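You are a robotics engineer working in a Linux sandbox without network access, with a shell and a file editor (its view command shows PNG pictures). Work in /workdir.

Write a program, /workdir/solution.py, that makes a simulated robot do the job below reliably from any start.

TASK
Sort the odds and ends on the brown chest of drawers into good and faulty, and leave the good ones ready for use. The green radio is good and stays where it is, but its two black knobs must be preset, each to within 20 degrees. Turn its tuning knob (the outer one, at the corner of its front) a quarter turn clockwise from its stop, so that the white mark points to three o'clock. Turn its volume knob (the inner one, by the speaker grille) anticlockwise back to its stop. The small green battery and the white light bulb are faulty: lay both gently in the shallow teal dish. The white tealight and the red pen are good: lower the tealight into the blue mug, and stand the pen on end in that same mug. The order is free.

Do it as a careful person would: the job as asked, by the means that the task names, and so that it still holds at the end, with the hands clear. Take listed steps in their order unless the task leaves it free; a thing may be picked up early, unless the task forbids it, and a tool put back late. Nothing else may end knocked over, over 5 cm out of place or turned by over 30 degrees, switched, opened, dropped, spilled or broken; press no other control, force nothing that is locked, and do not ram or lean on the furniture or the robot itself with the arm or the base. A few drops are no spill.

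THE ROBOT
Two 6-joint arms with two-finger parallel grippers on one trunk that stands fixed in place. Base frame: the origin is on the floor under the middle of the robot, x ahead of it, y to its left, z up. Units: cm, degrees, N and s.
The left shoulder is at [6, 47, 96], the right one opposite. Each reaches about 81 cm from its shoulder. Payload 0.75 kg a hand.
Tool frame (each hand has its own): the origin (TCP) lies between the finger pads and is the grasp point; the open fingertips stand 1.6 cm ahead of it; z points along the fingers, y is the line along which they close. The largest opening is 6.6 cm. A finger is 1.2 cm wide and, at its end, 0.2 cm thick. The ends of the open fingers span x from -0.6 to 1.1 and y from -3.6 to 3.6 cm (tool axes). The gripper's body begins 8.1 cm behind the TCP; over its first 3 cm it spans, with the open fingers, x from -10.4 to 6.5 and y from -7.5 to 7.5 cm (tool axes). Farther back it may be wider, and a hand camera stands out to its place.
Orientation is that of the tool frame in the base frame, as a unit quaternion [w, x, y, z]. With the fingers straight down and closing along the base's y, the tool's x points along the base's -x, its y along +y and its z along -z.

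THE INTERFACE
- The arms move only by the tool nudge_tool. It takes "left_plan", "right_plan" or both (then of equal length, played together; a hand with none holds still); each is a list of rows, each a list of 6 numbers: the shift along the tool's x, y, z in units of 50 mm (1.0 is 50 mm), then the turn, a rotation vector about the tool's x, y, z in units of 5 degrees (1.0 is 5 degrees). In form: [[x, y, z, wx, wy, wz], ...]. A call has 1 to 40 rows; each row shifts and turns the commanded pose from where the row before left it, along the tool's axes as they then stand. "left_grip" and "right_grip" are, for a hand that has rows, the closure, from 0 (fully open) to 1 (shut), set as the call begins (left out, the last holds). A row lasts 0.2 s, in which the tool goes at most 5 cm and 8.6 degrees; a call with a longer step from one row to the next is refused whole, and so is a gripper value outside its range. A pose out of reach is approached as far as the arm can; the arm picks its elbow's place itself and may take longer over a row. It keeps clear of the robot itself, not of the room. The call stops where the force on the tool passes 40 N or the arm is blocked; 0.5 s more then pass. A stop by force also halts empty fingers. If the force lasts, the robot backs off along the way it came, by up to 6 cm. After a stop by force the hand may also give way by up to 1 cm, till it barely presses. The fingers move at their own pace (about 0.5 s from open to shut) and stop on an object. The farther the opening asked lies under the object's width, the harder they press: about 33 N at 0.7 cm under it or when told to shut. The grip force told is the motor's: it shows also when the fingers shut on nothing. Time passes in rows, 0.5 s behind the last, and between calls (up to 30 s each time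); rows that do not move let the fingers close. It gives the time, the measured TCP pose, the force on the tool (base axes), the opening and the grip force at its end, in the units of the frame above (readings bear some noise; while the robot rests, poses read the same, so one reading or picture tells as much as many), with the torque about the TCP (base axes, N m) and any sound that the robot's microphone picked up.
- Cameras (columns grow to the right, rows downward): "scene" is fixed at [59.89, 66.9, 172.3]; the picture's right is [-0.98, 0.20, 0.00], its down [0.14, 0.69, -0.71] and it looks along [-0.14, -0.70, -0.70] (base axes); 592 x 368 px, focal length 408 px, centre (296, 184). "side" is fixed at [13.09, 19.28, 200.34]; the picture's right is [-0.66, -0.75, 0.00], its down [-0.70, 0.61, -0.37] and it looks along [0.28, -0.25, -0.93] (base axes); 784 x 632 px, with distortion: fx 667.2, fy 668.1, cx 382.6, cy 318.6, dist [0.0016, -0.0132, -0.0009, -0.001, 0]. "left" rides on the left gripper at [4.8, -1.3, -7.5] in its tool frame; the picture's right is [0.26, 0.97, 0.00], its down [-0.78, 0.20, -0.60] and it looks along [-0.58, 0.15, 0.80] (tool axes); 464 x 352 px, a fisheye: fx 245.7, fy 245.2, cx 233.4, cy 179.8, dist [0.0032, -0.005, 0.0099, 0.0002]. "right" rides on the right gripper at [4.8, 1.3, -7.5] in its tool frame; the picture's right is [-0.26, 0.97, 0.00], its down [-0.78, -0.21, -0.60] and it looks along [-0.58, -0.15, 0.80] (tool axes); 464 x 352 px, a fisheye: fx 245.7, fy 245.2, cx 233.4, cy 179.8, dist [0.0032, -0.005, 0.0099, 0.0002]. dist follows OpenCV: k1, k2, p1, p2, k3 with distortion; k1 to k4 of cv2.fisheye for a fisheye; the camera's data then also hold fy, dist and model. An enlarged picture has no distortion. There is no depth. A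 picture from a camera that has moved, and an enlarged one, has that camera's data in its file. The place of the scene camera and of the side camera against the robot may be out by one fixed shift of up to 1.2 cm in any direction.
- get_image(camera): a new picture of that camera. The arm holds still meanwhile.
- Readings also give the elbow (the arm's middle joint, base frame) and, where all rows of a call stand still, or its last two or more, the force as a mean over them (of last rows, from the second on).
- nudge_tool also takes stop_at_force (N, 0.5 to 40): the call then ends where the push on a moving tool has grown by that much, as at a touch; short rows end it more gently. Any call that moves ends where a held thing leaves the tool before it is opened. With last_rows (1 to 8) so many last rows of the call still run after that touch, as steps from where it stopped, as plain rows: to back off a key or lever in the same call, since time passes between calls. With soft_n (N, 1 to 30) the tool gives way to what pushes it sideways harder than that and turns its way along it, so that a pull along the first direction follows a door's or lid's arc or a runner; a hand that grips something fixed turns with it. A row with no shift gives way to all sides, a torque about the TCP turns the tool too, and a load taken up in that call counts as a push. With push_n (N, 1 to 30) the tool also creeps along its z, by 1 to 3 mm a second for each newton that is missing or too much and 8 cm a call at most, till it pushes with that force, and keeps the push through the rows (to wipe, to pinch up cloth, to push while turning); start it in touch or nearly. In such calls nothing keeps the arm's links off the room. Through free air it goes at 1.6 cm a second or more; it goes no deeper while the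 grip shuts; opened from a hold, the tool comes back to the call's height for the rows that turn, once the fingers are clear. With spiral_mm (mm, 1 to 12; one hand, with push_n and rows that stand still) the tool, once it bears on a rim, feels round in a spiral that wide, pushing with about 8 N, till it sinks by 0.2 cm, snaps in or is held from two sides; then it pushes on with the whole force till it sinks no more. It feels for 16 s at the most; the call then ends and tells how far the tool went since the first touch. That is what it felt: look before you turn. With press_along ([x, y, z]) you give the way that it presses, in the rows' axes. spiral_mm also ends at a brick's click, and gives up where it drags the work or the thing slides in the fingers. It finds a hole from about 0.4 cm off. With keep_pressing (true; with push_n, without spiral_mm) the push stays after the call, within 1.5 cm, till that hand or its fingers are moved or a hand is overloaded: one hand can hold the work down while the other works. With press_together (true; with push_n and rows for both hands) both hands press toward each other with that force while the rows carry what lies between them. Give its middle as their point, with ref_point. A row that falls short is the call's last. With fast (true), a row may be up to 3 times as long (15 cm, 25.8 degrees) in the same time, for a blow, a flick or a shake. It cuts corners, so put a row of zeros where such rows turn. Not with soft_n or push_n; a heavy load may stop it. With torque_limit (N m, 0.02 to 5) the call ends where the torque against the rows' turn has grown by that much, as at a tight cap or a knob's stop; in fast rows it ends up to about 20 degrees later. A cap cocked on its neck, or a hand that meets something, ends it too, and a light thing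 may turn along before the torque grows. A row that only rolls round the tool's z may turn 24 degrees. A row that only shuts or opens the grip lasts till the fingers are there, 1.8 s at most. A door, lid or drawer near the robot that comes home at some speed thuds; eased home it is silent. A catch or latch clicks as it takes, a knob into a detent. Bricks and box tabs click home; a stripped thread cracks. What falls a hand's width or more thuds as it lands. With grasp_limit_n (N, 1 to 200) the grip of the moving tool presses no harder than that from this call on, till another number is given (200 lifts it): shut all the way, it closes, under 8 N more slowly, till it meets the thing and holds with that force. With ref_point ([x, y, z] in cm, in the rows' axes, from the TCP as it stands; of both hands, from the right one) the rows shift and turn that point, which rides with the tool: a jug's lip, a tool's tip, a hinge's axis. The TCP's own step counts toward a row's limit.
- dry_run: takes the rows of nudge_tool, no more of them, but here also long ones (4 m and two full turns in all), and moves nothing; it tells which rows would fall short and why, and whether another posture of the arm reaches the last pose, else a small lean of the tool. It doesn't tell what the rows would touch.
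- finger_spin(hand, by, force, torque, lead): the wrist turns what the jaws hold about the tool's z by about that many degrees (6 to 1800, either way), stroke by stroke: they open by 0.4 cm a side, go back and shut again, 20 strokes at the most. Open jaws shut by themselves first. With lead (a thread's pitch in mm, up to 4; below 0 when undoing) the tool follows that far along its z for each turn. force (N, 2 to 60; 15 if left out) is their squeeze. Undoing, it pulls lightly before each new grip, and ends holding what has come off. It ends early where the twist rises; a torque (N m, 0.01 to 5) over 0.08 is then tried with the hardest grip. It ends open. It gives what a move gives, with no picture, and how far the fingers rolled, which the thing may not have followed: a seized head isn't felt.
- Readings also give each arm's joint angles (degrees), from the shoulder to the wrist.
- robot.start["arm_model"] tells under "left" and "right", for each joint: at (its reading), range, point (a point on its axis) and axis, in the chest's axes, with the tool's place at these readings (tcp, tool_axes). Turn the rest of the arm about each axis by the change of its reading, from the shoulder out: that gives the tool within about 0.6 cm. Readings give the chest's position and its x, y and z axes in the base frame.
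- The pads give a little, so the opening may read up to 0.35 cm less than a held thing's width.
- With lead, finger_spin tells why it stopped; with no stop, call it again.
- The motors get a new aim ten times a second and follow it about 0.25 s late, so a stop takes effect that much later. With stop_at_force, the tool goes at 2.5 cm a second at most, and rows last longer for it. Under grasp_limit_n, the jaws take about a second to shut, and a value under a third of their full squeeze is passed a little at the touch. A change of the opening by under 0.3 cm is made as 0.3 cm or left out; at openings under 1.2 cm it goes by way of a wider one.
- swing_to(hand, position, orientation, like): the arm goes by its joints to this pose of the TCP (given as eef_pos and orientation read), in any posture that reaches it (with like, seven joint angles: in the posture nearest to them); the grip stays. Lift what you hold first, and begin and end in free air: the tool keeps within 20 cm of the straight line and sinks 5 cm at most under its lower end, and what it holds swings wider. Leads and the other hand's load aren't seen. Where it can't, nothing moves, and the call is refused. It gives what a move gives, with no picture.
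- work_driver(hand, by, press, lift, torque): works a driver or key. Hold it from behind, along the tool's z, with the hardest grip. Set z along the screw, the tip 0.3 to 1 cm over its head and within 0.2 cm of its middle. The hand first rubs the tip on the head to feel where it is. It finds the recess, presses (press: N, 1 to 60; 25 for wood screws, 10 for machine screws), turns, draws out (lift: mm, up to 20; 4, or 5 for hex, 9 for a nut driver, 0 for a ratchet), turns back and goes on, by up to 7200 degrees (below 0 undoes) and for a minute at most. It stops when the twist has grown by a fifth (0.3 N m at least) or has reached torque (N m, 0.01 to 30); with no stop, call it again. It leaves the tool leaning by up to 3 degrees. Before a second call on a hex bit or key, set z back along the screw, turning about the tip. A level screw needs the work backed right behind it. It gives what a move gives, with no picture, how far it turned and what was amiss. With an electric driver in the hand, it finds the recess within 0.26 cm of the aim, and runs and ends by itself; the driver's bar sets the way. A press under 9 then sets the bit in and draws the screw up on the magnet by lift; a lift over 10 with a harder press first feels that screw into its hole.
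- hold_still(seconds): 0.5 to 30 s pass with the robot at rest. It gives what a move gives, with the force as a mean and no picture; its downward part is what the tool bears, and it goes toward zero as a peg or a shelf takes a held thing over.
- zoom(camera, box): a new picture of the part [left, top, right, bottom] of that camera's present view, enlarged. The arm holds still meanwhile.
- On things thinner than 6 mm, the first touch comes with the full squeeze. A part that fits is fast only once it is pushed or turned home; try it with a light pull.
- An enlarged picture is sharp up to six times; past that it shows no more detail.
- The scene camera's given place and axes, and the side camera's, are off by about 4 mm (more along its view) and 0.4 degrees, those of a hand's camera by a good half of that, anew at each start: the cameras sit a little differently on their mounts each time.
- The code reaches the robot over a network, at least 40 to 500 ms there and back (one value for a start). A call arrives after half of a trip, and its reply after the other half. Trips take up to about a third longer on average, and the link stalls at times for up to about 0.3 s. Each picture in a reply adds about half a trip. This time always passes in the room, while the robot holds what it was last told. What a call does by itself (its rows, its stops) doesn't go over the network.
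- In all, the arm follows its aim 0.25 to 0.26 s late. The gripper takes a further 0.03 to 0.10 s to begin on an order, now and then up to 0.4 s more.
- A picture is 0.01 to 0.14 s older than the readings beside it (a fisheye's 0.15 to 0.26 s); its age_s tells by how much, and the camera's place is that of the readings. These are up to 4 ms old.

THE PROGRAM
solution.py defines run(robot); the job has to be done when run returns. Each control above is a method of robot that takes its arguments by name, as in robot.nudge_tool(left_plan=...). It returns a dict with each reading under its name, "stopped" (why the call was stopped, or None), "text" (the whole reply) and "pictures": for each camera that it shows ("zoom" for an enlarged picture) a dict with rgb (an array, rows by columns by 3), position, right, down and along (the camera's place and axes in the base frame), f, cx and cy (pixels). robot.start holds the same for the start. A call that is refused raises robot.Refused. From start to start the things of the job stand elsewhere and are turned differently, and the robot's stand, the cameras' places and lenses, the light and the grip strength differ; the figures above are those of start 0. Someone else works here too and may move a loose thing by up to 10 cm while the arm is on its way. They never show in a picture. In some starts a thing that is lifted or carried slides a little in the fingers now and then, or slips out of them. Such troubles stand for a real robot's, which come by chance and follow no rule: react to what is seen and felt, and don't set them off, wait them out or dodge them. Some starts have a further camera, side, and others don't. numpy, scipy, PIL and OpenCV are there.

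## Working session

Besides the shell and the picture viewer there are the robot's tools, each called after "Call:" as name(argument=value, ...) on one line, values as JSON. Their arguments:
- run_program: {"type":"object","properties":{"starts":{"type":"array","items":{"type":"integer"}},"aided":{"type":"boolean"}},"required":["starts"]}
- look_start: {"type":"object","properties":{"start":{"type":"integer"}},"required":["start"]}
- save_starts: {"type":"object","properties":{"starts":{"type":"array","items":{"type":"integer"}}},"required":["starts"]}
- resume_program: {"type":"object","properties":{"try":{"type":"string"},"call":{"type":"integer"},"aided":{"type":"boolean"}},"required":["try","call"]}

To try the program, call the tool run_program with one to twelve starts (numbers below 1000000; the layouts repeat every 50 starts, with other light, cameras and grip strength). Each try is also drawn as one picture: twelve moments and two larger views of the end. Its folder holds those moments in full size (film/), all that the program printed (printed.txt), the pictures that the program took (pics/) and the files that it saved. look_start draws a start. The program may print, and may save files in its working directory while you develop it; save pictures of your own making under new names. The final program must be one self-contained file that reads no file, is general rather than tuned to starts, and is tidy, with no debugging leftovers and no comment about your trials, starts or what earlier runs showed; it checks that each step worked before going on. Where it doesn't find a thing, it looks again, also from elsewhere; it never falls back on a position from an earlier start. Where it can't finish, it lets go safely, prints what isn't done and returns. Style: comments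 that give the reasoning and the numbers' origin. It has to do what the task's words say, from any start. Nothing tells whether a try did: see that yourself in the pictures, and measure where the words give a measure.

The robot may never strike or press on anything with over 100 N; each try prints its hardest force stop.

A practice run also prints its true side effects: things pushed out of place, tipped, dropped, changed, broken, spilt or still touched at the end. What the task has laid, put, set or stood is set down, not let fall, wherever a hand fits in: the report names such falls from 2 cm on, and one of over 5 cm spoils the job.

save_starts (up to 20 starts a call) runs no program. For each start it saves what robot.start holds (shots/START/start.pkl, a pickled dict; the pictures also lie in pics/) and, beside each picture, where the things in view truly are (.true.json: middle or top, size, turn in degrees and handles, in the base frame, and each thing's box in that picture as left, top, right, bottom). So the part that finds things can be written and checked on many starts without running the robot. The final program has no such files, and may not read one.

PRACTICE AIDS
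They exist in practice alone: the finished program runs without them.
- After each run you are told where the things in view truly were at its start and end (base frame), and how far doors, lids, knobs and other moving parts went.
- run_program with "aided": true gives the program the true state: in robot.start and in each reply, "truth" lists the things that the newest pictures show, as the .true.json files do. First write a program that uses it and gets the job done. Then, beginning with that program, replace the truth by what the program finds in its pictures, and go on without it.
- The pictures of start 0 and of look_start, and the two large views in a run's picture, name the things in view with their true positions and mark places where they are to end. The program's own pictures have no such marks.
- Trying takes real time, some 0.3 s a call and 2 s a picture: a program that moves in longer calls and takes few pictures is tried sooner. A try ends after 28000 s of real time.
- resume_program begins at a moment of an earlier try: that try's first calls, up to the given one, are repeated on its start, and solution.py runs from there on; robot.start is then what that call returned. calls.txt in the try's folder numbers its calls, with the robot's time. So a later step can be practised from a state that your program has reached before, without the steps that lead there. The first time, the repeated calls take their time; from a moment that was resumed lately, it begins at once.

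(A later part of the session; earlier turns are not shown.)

```bash
cd /workdir && ls && cat mk.sh && wc -l src/*.py && cat src/g_plan.py
```

```text
__pycache__
base0.py
dbg1.py
dbg2.py
dbg3.py
dbg4.py
dev.py
dump.py
e2.py
e2b.py
e3.py
fin.py
final_v11.py
final_v14.py
fit0.py
ft.py
fz.py
gr.py
hd.py
hm.py
hm2.py
hm3.py
hv.py
kin0.py
kin1.py
kn.py
lagfit.py
mg.py
mk.sh
mont.py
mover.py
mv.py
pf.py
ph.py
ph2.py
ph3.py
pics
pl.py
pnp.py
poseerr.pkl
rc.py
rel.py
rk.py
rk2.py
rp.py
rs.py
rt.py
runs
shots
sl.py
solution.py
src
src_v10
src_v11
src_v12
src_v13
src_v14
src_v8
src_v9
start0
sub.py
t1.py
t2.py
t3.py
t4.py
t5.py
t6.py
tp1.py
tp2.py
tr.py
tune.py
tunef.py
tv1.py
tv2.py
tv3.py
tv4.py
tv5.py
tv6.py
tv7.py
tv8.py
util.py
v
van.py
zdev.py
zdrop.py
znoside.py
zres.py
#!/bin/bash
cd /workdir; cat src/*.py > solution.py; [ "$1" = final ] || cat zdev.py >> solution.py; python3 -m py_compile solution.py && wc -l solution.py
  123 src/a_head.py
   98 src/b_things.py
  111 src/c_kin.py
  228 src/d_view.py
  310 src/e_world.py
  200 src/f_arm.py
  349 src/g_plan.py
  375 src/h_job.py
 1794 total
# -------------------------------------------------------------------- planning

# opening: of the fingers on the way down; force: the squeeze; widths: what the
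# opening may read with the thing in it (the pads give up to 0.35 cm); above:
# how far back from the grasp the fingertips are clear of the thing's top;
# slack: how much wider the fingers open to let go.
Grip = namedtuple("Grip", "opening force widths above slack")

GRIPS = {
    "battery": Grip(3.4, 22, (0.9, 1.8), 2.0, 0.9),
    "bulb": Grip(OPEN, 18, (5.0, 6.3), 4.4, 0.9),
    "tealight": Grip(6.0, 18, (3.2, 4.1), 2.0, 0.6),
    "pen": Grip(3.0, 30, (0.55, 1.6), 1.9, 1.8),
}
THIN = ("battery", "pen")       # these are taken with the fingertips on the chest
HOVER = 5.0     # the first close look is taken this much farther back
FRONT = 21.0    # farther before the radio than this, the chest's front edge is near
LIFT = 2.5      # a thing is raised straight up by this much before it is carried off


class Room:
    """The known things as obstacles, frozen for one round of planning."""

    def __init__(self, world, without=()):
        self.world = world
        self.solids = [(SOLIDS[name], world.pose(name)) for name in world.known - set(without)]
        if "radio" in world.known:
            self.solids.append(([WALL, NEXT_DOOR], frame(world.place("radio"))))
        if world.pen_stands:
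            self.solids.append(([PEN_IN_MUG], world.pose("mug")))

    def clearance(self, pose, shape, table=False):
        """Room to spare round the hand. Unless table, the fingers and load may rest on it."""
        points, rooms = apply(pose, shape[0]), shape[1]
        distance = np.where(table | (rooms > 0.55), points[:, 2] - TABLE, np.inf)
        for solids, place in self.solids:
            distance = np.minimum(distance, solid_distance(solids, place, points))
        return np.min(distance - rooms)

    def cost(self, hand, poses, shape):
        """Strain and tightness of the worst of these poses; infinite if one can't be had."""
        cost = max(strain(self.world.joints(hand, pose)) for pose in poses)
        if cost < np.inf:
            spare = min(self.clearance(pose, shape) for pose in poses)
            cost += 3 * max(1 - spare, 0) ** 2 if spare > 0 else np.inf
        return cost


def plan_route(world, arm, goal):
    """Joint angles that lead from where the arm is to the goal pose, clear of everything.

    The joints go evenly from start to end, which keeps the wrist within its
    range, while the hand is lifted over what is in the way or drawn in round it.
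    A load is kept low and over the chest, so that it comes to no harm if it slips.
    """
    room, hand, shape = Room(world), arm.hand, arm.hull()
    if "mug" in world.known:
        room.solids.append(([FULL_MUG], world.pose("mug")))
    start, end = arm.joints, world.joints(hand, goal)
    fewest = 2 + int(np.max(np.abs(end - start) / [2, 2.2, 2.5, 6, 5, 7]) * (1.4 if arm.held else 1))

    def posture(part, lift, pull):
        """The joints at that part of the way, with the wrist lifted and pulled toward the shoulder."""
        joints = start + (end - start) * (part / 2 + (1 - np.cos(np.pi * part)) / 4)    # gentle at the ends
        wrist = wrist_of(forward(hand, joints)) - SHOULDERS[hand] + lift * UP
        radius = length(wrist[:2]) - pull * np.sin(np.pi * part)
        wrist[:2] = unit(wrist[:2]) * min(radius, np.sqrt(max(59.4 ** 2 - wrist[2] ** 2, 0)))
        return np.concatenate([reach_to(hand, wrist + SHOULDERS[hand]), joints[3:]])

    @lru_cache(maxsize=None)
    def spare(*waypoint):
        return room.clearance(world.tool(hand, posture(*waypoint)), shape, table=True)

    def peril(path):
        """Grows with how far the load could fall, how far it leaves the chest, and the way's length."""
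        places = np.array([origin(world.tool(hand, joints)) for joints in path])
        outside = max(world.place("radio")[0] - FRONT - places[:, 0].min(), 0)
        travel = length(np.diff(places, axis=0)).sum()
        return places[:, 2].mean() + places[:, 2].max() / 2 + outside + travel / 6

    paths = []
    for pull in (0, 6, 12, 20):
        count = max(fewest, 2 * pull)       # so the pull adds 1.6 cm a step at most
        steps = np.arange(count + 1)
        # Near the ends there may be less room than is wanted on the way.
        wanted = np.minimum(spare(0, 0, 0) + 0.3 * steps, spare(1, 0, 0) + 0.3 * steps[::-1])
        wanted = np.minimum(wanted, 1.6 if arm.held else 3.0)
        lifts = np.where(steps % count, -9 if arm.held else 0, 0)
        for _ in range(35):     # raise the tight steps, and their neighbours to a slope of 1 cm a step
            lifts = np.max(lifts - np.abs(steps[:, None] - steps), axis=1)
            tight = [k for k in steps[1:-1] if spare(k / count, lifts[k], pull) < wanted[k]]
            lifts[tight] += 1
        way = ([(0, lift, pull) for lift in range(1, lifts[0])] + [(k / count, lifts[k], pull) for k in steps]
               + [(1, lift, pull) for lift in range(lifts[-1] - 1, 0, -1)])
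        if min(spare(*waypoint) for waypoint in way) > min(wanted.min(), 1.0) - 0.3:
            paths.append([posture(*waypoint) for waypoint in way] + [end])
            if not arm.held or lifts.max() <= 1:
                break
    if not paths:
        raise Trouble("no clear way for the hand")
    return min(paths, key=peril)


def seat(point, axes, width, lowest):
    """Tool pose with the pads' middle line through point and the fingertips down to lowest."""
    pose = frame(point - axes @ PAD_TIP, axes)
    height = apply(pose, fingers(width, [0]))[:, 2].min()
    return backed(pose, (height - lowest) / axes[2, 2])


def grasps(name):
    """Ways to take a thing, as (cost, tool pose in the thing's axes)."""
    opening = GRIPS[name].opening
    if name == "tealight":      # by the upper half of its wall, so that it hangs low
        for turn, lean, roll in product(range(0, 360, 15), range(-30, 41, 10), (-10, 0, 10)):
            yield ((lean / 22) ** 2 + (roll / 8) ** 2,
                   seat(UP * 1.0, aim(turn, lean, roll), 2 * TEALIGHT_R, 0.3))
    elif name == "bulb":        # across the globe where it is widest, the tips 1.2 cm past it
        centre = UP * GLOBE_R - 0.4 * BULB_AXIS
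        for turn, skew, lean, roll in product((0, 180), (-15, 0, 15), range(-36, 37, 12), range(-24, 25, 12)):
            axes = aim(turn + skew, lean, roll)
            yield ((lean / 30) ** 2 + (roll / 25) ** 2 + (skew / 14) ** 2,
                   frame(centre - axes @ (PAD_TIP - [0, 0, 1.2]), axes))
    elif name == "battery":     # a skew one turns square as the fingers close
        for turn, skew, lean, roll in product((0, 180), (-18, 0, 18), range(-40, 41, 10), range(-18, 19, 6)):
            yield ((lean / 35) ** 2 + (roll / 11) ** 2 + (skew / 15) ** 2,
                   seat(UP * BATTERY_R, aim(turn + skew, lean, roll), opening, 0))
    else:
        # Pen: 11 cm from the end it will stand on, as the mug is 8.8 deep. The
        # fingers lean toward that end, so they slant down once it is upright.
        for foot, span, flip, lean, roll in product((PEN_TIP, PEN_BUTTON), (10.3, 11, 11.8), (0, 180),
                                                    range(20, 56, 7), (-10, -5, 0, 5, 10)):
            axes = aim(0 if foot > 0 else 180, lean, roll) @ rot_z(flip)
            point = np.array([foot - np.sign(foot) * span, 0, PEN_R])
            yield (((lean - 36) / 16) ** 2 + (roll / 6) ** 2 + abs(span - 11) / 3 + 0.8 * (foot < 0),
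                   seat(point, axes, opening, 0))


def gripped(name, tool):
    """Pose in tool axes that a thing takes as the pads centre it and turn it square."""
    grip = invert(tool)
    point, axis = apply(grip, AXES[name][0]), grip[:3, :3] @ AXES[name][1]
    if name != "bulb":      # a ball stays as it lies
        point = point + axis * ((PAD_TIP - point) @ axis)
        turn = rot(np.degrees(np.cross(axis, unit(axis * [1, 0, 1]))))
        grip = frame(point, turn) @ frame(-point) @ grip
    return shifted(grip, point * [0, -1, 0])


# Poses of a thing: it is lowered from drop above entry, then moved over to rest.
Place = namedtuple("Place", "cost entry rest drop")


def resting_places(world, name, grip):
    """Where a thing held so may be set down in its goal."""
    turns = range(0, 360, 15)
    floor = world.place("dish") + DISH_FLOOR * UP
    if name == "battery":   # along the dish's side, to leave the middle for the bulb
        for turn, side in product(turns, (-3.9, -3.0, 3.0, 3.9)):
            pose = frame(floor + side * heading(turn + 90), rot_z(turn))
            yield Place(3.9 - abs(side), pose, pose, 3.8)
    elif name == "bulb":
        for turn, side in product(turns, (-2.6, -1.6, -0.8, 0, 0.8, 1.6, 2.6)):
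            pose = frame(floor - BULB_MIDDLE * heading(turn) + side * heading(turn + 90), rot_z(turn))
            yield Place((side / 2) ** 2, pose, pose, 3.8)
    elif name == "tealight":
        depth, offset = deepest_in_mug(grip)
        for turn in turns:
            pose = frame(world.place("mug") + (MUG_H - depth) * UP + rot_z(turn) @ offset, rot_z(turn))
            yield Place(0, pose, pose, depth + 2.2)
    else:
        # The pen's foot goes down between tealight and wall, and then eases the
        # tealight over. With its foot near the middle it leans steadily on the rim.
        foot = PEN_TIP if origin(invert(grip))[0] < 2 else PEN_BUTTON
        for side, turn in product(range(0, 360, 45), turns):
            edge = TEALIGHT_R + world.tealight_offset @ heading(side)
            if MUG_FLAT - edge > 1.0:
                entry, rest = (standing_pen(world, foot, turn, side, radius)
                               for radius in ((edge + MUG_FLAT) / 2, 1.4))
                yield Place(max(2.2 - (MUG_FLAT - edge), 0), entry, rest, MUG_H + 1.6)


def standing_pen(world, foot, turn, side, radius):
    """The pen with its foot that far from the mug's middle, leaning to 0.3 cm from that side's rim."""
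    tilt = np.degrees((MUG_BORE - PEN_R - 0.3 - radius) / (MUG_H - MUG_FLOOR))
    axes = rot(tilt * heading(side + 90)) @ rot_z(turn) @ rot_y(90 * np.sign(foot))
    point = world.place("mug") + radius * heading(side) + (MUG_FLOOR - 0.15) * UP    # to be sure it bears
    return frame(point - axes @ (foot, 0, PEN_R), axes)


def free_places(world, name, hand):
    """Places before the radio where one hand can leave a thing for the other."""
    if name in world.taken:     # as a last resort it goes back to where it was
        yield Place(20, world.pose(name), world.pose(name), 2.5)
    toward_other = -np.sign(SHOULDERS[hand][1])
    for back, side, turn in product((13, 17, 21), (-10, -5, 0, 4, 8), range(0, 360, 30)):
        pose = frame((world.place("radio")[0] - back, side * toward_other, TABLE), rot_z(turn))
        yield Place((8 - side) / 4, pose, pose, 2.5)


def deepest_in_mug(grip):
    """How far under the rim the tealight's foot can go, and its offset from the middle.

    The fingers widen toward their roots, so the rim stops them after 2 to 3 cm.
    """
    tool = invert(grip)
    points = apply(tool, fingers(2 * TEALIGHT_R, np.arange(0, 5, 0.1)))
    offset = tool[:3, 2] * [1, 1, 0] * 1.6
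    wide = length((points + offset)[:, :2]) > MUG_BORE - 0.15
    return points[wide, 2].min(), offset


def best_placing(room, hand, name, grip, goal, near=None, limit=np.inf):
    """The easiest place for a thing held so, as poses of the tool, if one costs under limit.

    Without a goal, a free place is sought. Given the pose near, those that
    take little movement from it are preferred.
    """
    places = resting_places(room.world, name, grip) if goal else free_places(room.world, name, hand)
    shape = hull(GRIPS[name].widths[1] + 0.3, apply(grip, SKINS[name]))
    options, best = [], None
    for cost, entry, rest, drop in places:
        entry, rest = entry @ invert(grip), rest @ invert(grip)
        if near is not None:
            cost += apart(entry, near) / 2
        if length(wrist_of(entry) - SHOULDERS[hand]) < UPPER_ARM + FOREARM:
            options.append((cost + strain(room.world.joints(hand, entry)), Place(cost, entry, rest, drop)))
    for least, place in sorted(options, key=lambda option: option[0]):
        if least >= limit - 0.1:
            break
        way = [shifted(place.entry, share * place.drop * UP) for share in (1, 0.5, 0)] + [place.rest]
        if name == "tealight" and goal:     # its last 3 cm are fitted to the mug already
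            way[1:] = [shifted(place.entry, 3 * UP)]
        cost = place.cost + room.cost(hand, way, shape)
        if cost < limit:
            best, limit = place._replace(cost=cost), cost
    return best


def plan_placing(world, arm, goal, near=None):
    """Where to set down the held thing; one that can't be laid level goes one end first."""
    room, name = Room(world), arm.held
    middle, skin = AXES[name][0], SKINS[name]
    for tilt in [0] if goal == "mug" else (0, 12, -12, 24, -24, 36, -36):
        tipped = frame(middle, rot_y(tilt)) @ frame(-middle)
        tipped = shifted(tipped, (skin[:, 2].min() - apply(tipped, skin)[:, 2].min()) * UP)
        placing = best_placing(room, arm.hand, name, arm.grip @ invert(tipped), goal, near)
        if placing:
            return placing
    return None


Plan = namedtuple("Plan", "cost hand grasp")


def plan_transfer(world, name, goal):
    """The best hand and grasp to take a thing to the goal, or else to a free place."""
    room, thing, above = Room(world, [name]), world.pose(name), GRIPS[name].above
    shape, best, limit = hull(GRIPS[name].opening), None, np.inf
    options = [(cost + strain(world.joints(hand, thing @ grasp)), cost, hand, grasp)
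               for cost, grasp in grasps(name) for hand in HANDS]
    for least, cost, hand, grasp in sorted(options, key=lambda option: option[0]):
        if least >= limit - 0.4:
            break
        way_in = [backed(thing @ grasp, back) for back in (0, above, above + HOVER)]
        cost += room.cost(hand, way_in + [shifted(thing @ grasp, LIFT * UP)], shape)
        placing = cost < limit - 0.2 and best_placing(room, hand, name, gripped(name, grasp), goal,
                                                      limit=limit - cost)
        if placing:
            limit = cost + placing.cost
            best = Plan(limit, hand, grasp)
    return best


def plan_view(world, arms, busy, target, wanted, distance, tolerance):
    """The best of these arms and its pose to see the target from about the wanted direction.

    The line of sight passes just over the fingertips, where the view is free.
    """
    room, options = Room(world), []
    for turn, lean, spin in product(range(-90, 91, 15), range(0, 73, 9), range(-150, 151, 30)):
        axes = aim(turn, lean) @ rot_z(spin)
        sight = axes @ unit(np.array([-0.33, 0, 1]))
        cost = (np.degrees(length(sight - unit(np.array(wanted, float)))) / tolerance) ** 2
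        for arm in arms if cost < 9 else ():
            pose = frame(target - distance * sight - axes @ origin(arm.mount), axes)
            options.append((cost + strain(world.joints(arm.hand, pose)) + 0.8 * (arm is not busy), arm, pose))
    for cost, arm, pose in sorted(options, key=lambda option: option[0]):
        if cost < np.inf and room.clearance(pose, arm.hull(OPEN), table=True) > 2:
            return arm, pose
    raise Trouble("no place to look from")


def plan_vantage(world, arm, view, goal, hover, tried):
    """The pose nearest to hover from which the camera shows the goal past the fingers and their load.

    The view is a recent one of that camera; places close to those tried are left
    out. In case the load slips, it should stay low and away from the chest's edges.
    """
    middle = world.place("radio") - [10, 0, 0]
    outline = apply(world.pose(goal), np.concatenate([part[0][::3] for part in LOOKS[goal].parts]))
    shifts = [0 * UP] + [far * heading(turn) for far in (5, 9, 14) for turn in range(0, 360, 45)]
    room, shape, options = Room(world), arm.hull(), []
    for shift, rise, pitch in product(shifts, (0, 4), (-30, -15, 0, 15, 30)):
        pose = nudged(hover, np.concatenate([shift + rise * UP, pitch * hover[:3, 1]]))
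        view.pose = pose @ arm.mount
        unseen = max(0.7 - view.shows(view.project(outline)).mean(), 0)
        outward = max(length(origin(hover) + shift - middle) - length(origin(hover) - middle), 0)
        if all(length(origin(pose) - origin(other)) > 6 for other in tried):
            options.append((15 * unseen + length(shift) / 7 + outward / 3 + rise / 2 + abs(pitch) / 25
                            + strain(world.joints(arm.hand, pose)) / 2, pose))
    return next((pose for cost, pose in sorted(options, key=lambda option: option[0])
                 if cost < np.inf and room.clearance(pose, shape, table=True) > 0.5), hover)


def knob_pose(world, knob, pitch, turn):
    """Tool pose that holds a knob, pitched down and then turned clockwise about its axis.

    The pads' middle line meets the axis 0.55 cm off the radio's front, which
    leaves the tips 0.3 cm clear of it and 1 cm of the knob between them.
    """
    axes = rot_x(turn) @ aim(0, 90 - pitch)
    return world.pose("radio") @ frame(KNOBS[knob] - [0.55, 0, 0] - axes @ PAD_TIP, axes)


KNOB_OPENING, KNOB_FORCE, KNOB_ABOVE = 3.9, 10, 2.6
Stroke = namedtuple("Stroke", "cost hand pitch first last")


def plan_stroke(world, knob, angle, busy):
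    """The best hand, pitch and part of the circle for turning a knob by angle or part of it."""
    room, shape, best = Room(world), hull(KNOB_OPENING), Stroke(np.inf, None, None, None, None)
    turns = np.arange(-60, 61, 5)
    for hand, pitch in product(HANDS, (26, 32, 38, 44)):
        costs = []
        for turn in turns:
            pose = knob_pose(world, knob, pitch, turn)
            costs.append(room.cost(hand, [backed(pose, back) for back in (0.8, KNOB_ABOVE + 3)], shape))
        for part in (1, 0.66, 0.4):
            span = max(int(np.ceil(abs(angle) * part / 5)), 1)
            for k in range(len(turns) - span):
                cost = (max(costs[k:k + span + 1]) + ((pitch - 32) / 12) ** 2 + 4 * (1 - part)
                        + (hand != busy) * 0.8 + abs(turns[k] + 2.5 * span) / 60)
                if cost < best.cost:
                    first = turns[k] if angle > 0 else turns[k + span]
                    best = Stroke(cost, hand, pitch, first, first + angle * part)
    return best
```

```bash
cd /workdir && cat src/h_job.py
```

```text
# ---------------------------------------------------------------------- the job

GOALS = {"battery": "dish", "bulb": "dish", "tealight": "mug", "pen": "mug"}
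# Where the white marks are to point, clockwise from 12 o'clock, where the stops are.
PRESETS = {"tuning": 90.0, "volume": 0.0}
# The pen comes last, as it stands in the way of the tealight and may of the
# knobs. Then the dish is checked once more, and what failed there is tried anew.
ORDER = ("battery", "bulb", "tealight", "knobs", "pen", "battery", "bulb")
ATTEMPTS = 8
# Lines of sight, as cm ahead and to the left for each cm down.
SLANTS = ((0.45, 0), (0.2, -0.45), (0.2, 0.45), (-0.2, 0))


class Job:
    """The steps of the job. One arm works at a time; the other waits before its shoulder."""

    def __init__(self, robot):
        self.robot, self.world = robot, World()
        self.arms = {hand: Arm(robot, self.world, hand) for hand in HANDS}
        self.fixed = [camera for camera in ("scene", "side") if camera in robot.start["pictures"]]
        self.busy = None    # the arm that is out over the chest
        self.failed_searches = 0

    @property
    def held(self):
        return self.busy and self.busy.held

    # -- getting about

    def park(self, arm):
        if arm:
            rest = frame(SHOULDERS[arm.hand] + [22, 0, 18], DOWN)
            arm.follow(plan_route(self.world, arm, rest), grip=OPEN, grasp_limit_n=200)
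        self.busy = None

    def go(self, arm, goal, **options):
        """Bring an arm to a pose by a clear way."""
        if self.busy is not arm:
            self.park(self.busy)
        self.busy = arm
        if apart(goal, arm.pose) < 2:
            arm.straight(goal, **options)
        else:
            arm.follow(plan_route(self.world, arm, goal), **options)

    # -- looking

    def look(self, camera, picture=None):
        """Learn from a new picture; returns its view, with the things found in it as seen."""
        picture = picture or self.robot.get_image(camera=camera)["pictures"][camera]
        if camera in HANDS:
            view = self.arms[camera].view(picture)
        else:
            view = View(picture)
            for arm in self.arms.values():
                for cloud in arm.outline():
                    view.cover(cloud)
        view.seen = self.world.absorb(camera, view)
        return view

    def look_at(self, target, wanted=(0.4, 0, -1), distance=26, tolerance=25, hands=HANDS):
        """Take an empty hand to where its camera shows the target, and look."""
        arms = [self.arms[hand] for hand in hands]
        arm, pose = plan_view(self.world, arms, self.busy, target, wanted, distance, tolerance)
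        self.go(arm, pose, grip=OPEN, grasp_limit_n=200)
        return self.look(arm.hand)

    def watch(self, arm, goal):
        """The hand camera's view. If the goal doesn't show in it, the fixed cameras look for it."""
        view = self.look(arm.hand)
        for camera in self.fixed if goal and goal not in view.seen else ():
            self.look(camera)
        return view

    def survey(self):
        """Look over the chest with every camera, which also calibrates the arms."""
        for camera in self.fixed:
            self.look(camera, self.robot.start["pictures"][camera])
        for arm in self.arms.values():
            self.park(arm)
        for camera in self.fixed:
            self.look(camera)
        for hand, side in (("left", 1), ("right", -1)):
            for y in (28, 14, 2):
                self.look_at(np.array([46, side * y, TABLE]), (0.45, -0.25 * side, -1), 36, hands=[hand])

    def locate(self, name):
        """Search for a thing until it has been seen, unless its place is known."""
        world = self.world
        if not world.found(name):
            self.park(self.busy)
        for camera in self.fixed:
            if not world.found(name):
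                self.look(camera)
        looks = [(target, SLANTS[self.failed_searches % len(SLANTS)])
                 for target in block((40, 56), (-36, -18, 0, 18, 34), [TABLE])]
        if name in world.known:     # first from all sides where it was, then outward from there
            last = world.place(name)
            looks.sort(key=lambda look: length(look[0] - last))
            looks = [(last, slant) for slant in SLANTS] + looks
        for target, slant in looks:
            if not world.found(name):
                self.look_at(target, (*slant, -1), 34, 18)
        if not world.found(name):
            self.failed_searches += 1       # the next looks from another side
            raise Trouble(f"the {name} wasn't found")

    # -- things

    def transfer(self, name):
        """Bring a thing to its goal and see that it is there."""
        for _ in range(3):      # more than once only if it is put down on the way
            if not self.held:
                if self.has_arrived(name):
                    return
                self.pick(name)
            self.set_down(self.busy, GOALS[name])
        if not self.has_arrived(name):
            raise Trouble(f"the {name} isn't in the {GOALS[name]}")

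    def has_arrived(self, name):
        """Whether a new look shows the thing in its goal. If not, its place is found."""
        world, goal = self.world, GOALS[name]
        for needed in ("radio", goal):
            self.locate(needed)
        if goal == "mug" and not world.found(name):     # let go or lost, perhaps over the mug
            there = self.seen_in_mug(name)
            world.pen_stands |= there and name == "pen"
            if there:
                world.take(name)
                return True
            if name in world.taken:
                world.lose(name, world.pose("mug"))
        elif name in world.known and world.in_dish(world.place(name)):
            if name not in self.look_at(world.place(name), (0.15, 0, -1), 24).seen:
                world.missing.add(name)
        self.locate(name)
        return goal == "dish" and world.in_dish(world.place(name))

    def seen_in_mug(self, name):
        """Look into the mug from several places before giving up.

        The tealight shows only from right above; the pen is seen end on from there.
        """
        world = self.world
        for count, slant in enumerate([(0, 0), (0.25, 0)] if name == "tealight" else SLANTS):
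            distance = 24 + 3 * count if name == "tealight" else 30
            view = self.look_at(world.place("mug") + UP, (*slant, -1), distance, 11)
            if "mug" in view.seen and (pen_in_mug if name == "pen" else tealight_in_mug)(view, world):
                return True
        return False

    def pick(self, name):
        """Take a thing with the hand and grasp that suit its goal, and raise it."""
        world, grip = self.world, GRIPS[name]
        plan = (plan_transfer(world, name, GOALS[name]) or plan_transfer(world, name, None))
        if not plan:
            raise Trouble(f"no hand can take the {name}")
        arm, planned = self.arms[plan.hand], world.pose(name)

        def grasp(back):
            pose = world.pose(name)
            if name == "tealight":      # it looks the same all round
                pose[:3, :3] = planned[:3, :3]
            return backed(pose @ plan.grasp, back)

        def check():
            if name not in self.look(arm.hand).seen:
                world.missing.add(name)
                raise Trouble(f"the {name} isn't where it was")
            if apart(grasp(0), planned @ plan.grasp) > 2.2:
                raise Trouble(f"the {name} has been moved")

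        self.go(arm, grasp(grip.above + HOVER), grip=grip.opening, grasp_limit_n=200)
        check()
        arm.settle(grasp(grip.above), 0.3)
        check()
        arm.settle(grasp(0.6), step=0.5)
        if arm.bears:
            world.loosen(name, 1.0, 10)
            raise Trouble(f"the fingers met something beside the {name}")
        if name in THIN:
            # A rolled hand's lower fingertip rises as it closes, so it goes down a second time.
            arm.touch_down(grasp(0))
            arm.set_opening(grip.widths[1])
            rise = (grip.opening - arm.width) / 2 * abs(arm.pose[2, 1])
            arm.touch_down(shifted(arm.pose, -rise * UP))
            tool = seat(apply(arm.pose, PAD_TIP), arm.pose[:3, :3], arm.width, world.place(name)[2])
        else:
            arm.straight(grasp(0), 0.3, free=False)
            tool = arm.pose
        arm.set_opening(0, grip.force)
        if not grip.widths[0] <= arm.width <= grip.widths[1]:
            world.loosen(name, 1.0, 10)
            raise Trouble(f"the fingers missed the {name}")
        arm.held, arm.grip = name, gripped(name, invert(world.pose(name)) @ tool)
        world.take(name)
        arm.straight(shifted(arm.pose, LIFT * UP), 0.5, free=False)

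    def set_down(self, arm, goal):
        """Lower the held thing into the goal or, if that can't be done, onto a free place."""
        placing = goal and self.approach(arm, goal)
        if not placing:
            goal, placing = None, self.approach(arm, None)
        if not placing:
            raise Trouble(f"there is no place for the {arm.held}")
        self.lower(arm, goal, placing)
        self.release(arm, goal, placing)

    def approach(self, arm, goal):
        """Carry the held thing toward its place until a look from close by confirms the plan."""
        view, tried = self.look(arm.hand), []
        placing = plan_placing(self.world, arm, goal)
        for _ in range(6):
            if not placing:
                break
            hover, planned = shifted(placing.entry, placing.drop * UP), placing.entry
            self.go(arm, plan_vantage(self.world, arm, view, goal, hover, tried) if goal else hover)
            view = self.watch(arm, goal)
            seen = not goal or goal in view.seen
            if not seen:
                tried.append(arm.pose)
            placing = plan_placing(self.world, arm, goal, planned)
            if seen and placing and apart(placing.entry, planned) < 2.5:
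                return placing
        return None

    def lower(self, arm, goal, placing):
        """Come down in stages and check the aim on the way, twice for the narrow mug."""
        self.go(arm, shifted(placing.entry, placing.drop * UP))
        for height in {"mug": (placing.drop, 2.4), "dish": (placing.drop,), None: ()}[goal]:
            arm.settle(shifted(placing.entry, height * UP), 0.25, 0.6)
            if arm.bears:
                raise Trouble(f"the {arm.held} met the {goal}'s rim")
            self.watch(arm, goal)
            planned, placing = placing.entry, plan_placing(self.world, arm, goal, placing.entry)
            if not placing or apart(placing.entry, planned) > 2.5 or not self.world.found(goal):
                raise Trouble(f"the {goal} or the {arm.held} has moved")
        arm.settle(shifted(placing.entry, 0.8 * UP), 0.2, 0.4)
        for height in (0.5, 0):     # the pen moves over before its foot drags on the floor
            if not arm.bears:
                arm.straight(shifted(placing.rest, height * UP), 0.25, free=False)
        if arm.bears:
            arm.ease()
        # A thing that has slid in the fingers touches down early; the tealight must be past the rim.
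        if arm.pose[2, 3] - placing.rest[2, 3] > (1.2 if arm.held == "tealight" else 2.2):
            raise Trouble(f"the {arm.held} met something on its way down")

    def release(self, arm, goal, placing):
        """Open just enough to let go, and draw the fingers out without touching anything."""
        name, pose, width = arm.held, arm.pose, arm.width
        arm.set_opening(min(width + GRIPS[name].slack, OPEN))
        if arm.width < width + 0.15 or arm.squeeze > 8:
            raise Trouble("the fingers didn't open")
        arm.held = None
        if goal != "mug":
            self.world.put(name, pose @ arm.grip)
            arm.straight(shifted(backed(pose, 2.0), 3.5 * UP), 0.5, free=False)
        elif name == "tealight":    # it has left the fingers, which may now close
            arm.straight(shifted(pose, placing.drop * UP), 0.4, free=False, grip=2.0)
        else:
            self.world.pen_stands = True
            arm.straight(backed(pose, 7), 0.5, free=False)

    # -- knobs

    def preset_knobs(self):
        """Turn the knobs stroke by stroke until one look shows both marks pointing right."""
        self.locate("radio")
        world = self.world
        for _ in range(10):
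            between = apply(world.pose("radio"), np.mean(list(KNOBS.values()), 0))
            view = self.look_at(between, (1, 0, -0.3), 19, 14)
            # The knobs' range is 270 degrees, so a mark is never deep in the last quarter.
            errors = {knob: PRESETS[knob] - (read_mark(view, world, knob) + 45) % 360 + 45 for knob in KNOBS}
            wrong = [knob for knob in KNOBS if abs(errors[knob]) > 7]
            if not wrong:
                return
            self.stroke(wrong[0], float(np.clip(errors[wrong[0]], -52, 52)))
        raise Trouble("the knobs don't follow")

    def stroke(self, knob, angle):
        """Grip a knob, roll the hand about its axis and let go."""
        world = self.world
        plan = plan_stroke(world, knob, angle, self.busy and self.busy.hand)
        if plan.hand is None:
            raise Trouble(f"no hand can get at the {knob} knob")
        arm = self.arms[plan.hand]

        def hold(turn, back=0.0):
            return backed(knob_pose(world, knob, plan.pitch, turn), back)

        self.go(arm, hold(plan.first, KNOB_ABOVE + 3), grip=KNOB_OPENING, grasp_limit_n=200)
        for back in (KNOB_ABOVE, 1.4):      # the last leaves the tips just before the knob
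            if "radio" not in self.look(arm.hand).seen:
                raise Trouble("the radio isn't where it was")
            arm.settle(hold(plan.first, back), 0.25, 0.5)
        arm.straight(hold(plan.first), 0.4, free=False)
        arm.set_opening(0, KNOB_FORCE)
        if abs(arm.width - 2 * KNOB_R) > 0.5:
            raise Trouble(f"the fingers missed the {knob} knob")
        turns = np.linspace(plan.first, plan.last, 3 + int(abs(plan.last - plan.first) / 2.5))
        arm.follow([world.joints(arm.hand, hold(turn)) for turn in turns[1:]], free=False)
        arm.set_opening(KNOB_OPENING)
        arm.straight(hold(plan.last, KNOB_ABOVE + 3), 0.6, free=False)

    # -- when something goes wrong

    def attempt(self, step, *arguments):
        """Try a step until it works; returns whether it did."""
        for count in range(ATTEMPTS):
            try:
                if count:
                    self.recover()
                step(*arguments)
                return True
            except (Trouble, self.robot.Refused) as trouble:
                print(f"Trouble: {trouble}.")
        return False

    def recover(self):
        """Get the working hand clear, and note where a thing that it lost may lie."""
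        arm, world = self.busy, self.world
        if arm:
            arm.lags = LAG.copy()       # they may have been learnt against an obstacle
        if self.held:
            arm.set_opening(0, GRIPS[arm.held].force)
            if arm.width < GRIPS[arm.held].widths[0]:
                world.lose(arm.held, arm.pose @ arm.grip)
                arm.held = None
        if self.held:
            load = apply(arm.pose @ arm.grip, SKINS[arm.held])
            in_mug = length((load - world.place("mug"))[:, :2]).min() < MUG_R + 1
            rise = TABLE + (MUG_H if in_mug else DISH_H) + 2 - load[:, 2].min()
            arm.straight(shifted(arm.pose, max(rise, 0) * UP), free=False)
        elif arm:
            arm.set_opening(min(arm.width + 1.2, OPEN))
            if Room(world).clearance(arm.pose, arm.hull(), table=True) < 2:
                arm.straight(backed(arm.pose, 3), free=False)

    def let_go(self):
        """Leave the hand empty after a step that was given up."""
        self.attempt(self.recover)
        for step in (self.set_aside, self.lay_down):
            if self.held:
                self.attempt(step)

    def set_aside(self):
        if self.held:
            self.set_down(self.busy, None)

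    def lay_down(self):
        """The last resort: lower the load straight down until it rests on something, and open."""
        arm = self.busy
        if arm.held:
            height = apply(arm.pose @ arm.grip, SKINS[arm.held])[:, 2].min() - TABLE
            for pose in line(arm.pose, shifted(arm.pose, -height * UP), 0.5):
                if not arm.bears:
                    arm.straight(pose, free=False)
            self.release(arm, None, None)


def run(robot):
    job, done = Job(robot), {}
    job.attempt(job.survey)
    for part in ORDER:
        done[part] = job.attempt(job.preset_knobs) if part == "knobs" else job.attempt(job.transfer, part)
        if not done[part]:
            job.let_go()
        if job.held:    # the arm won't move or the fingers won't open
            break
    else:
        job.attempt(job.park, job.busy)
    undone = sorted(part for part in set(ORDER) if not done.get(part))
    print("Not done: " + ", ".join(undone) if undone else "All done.")
```

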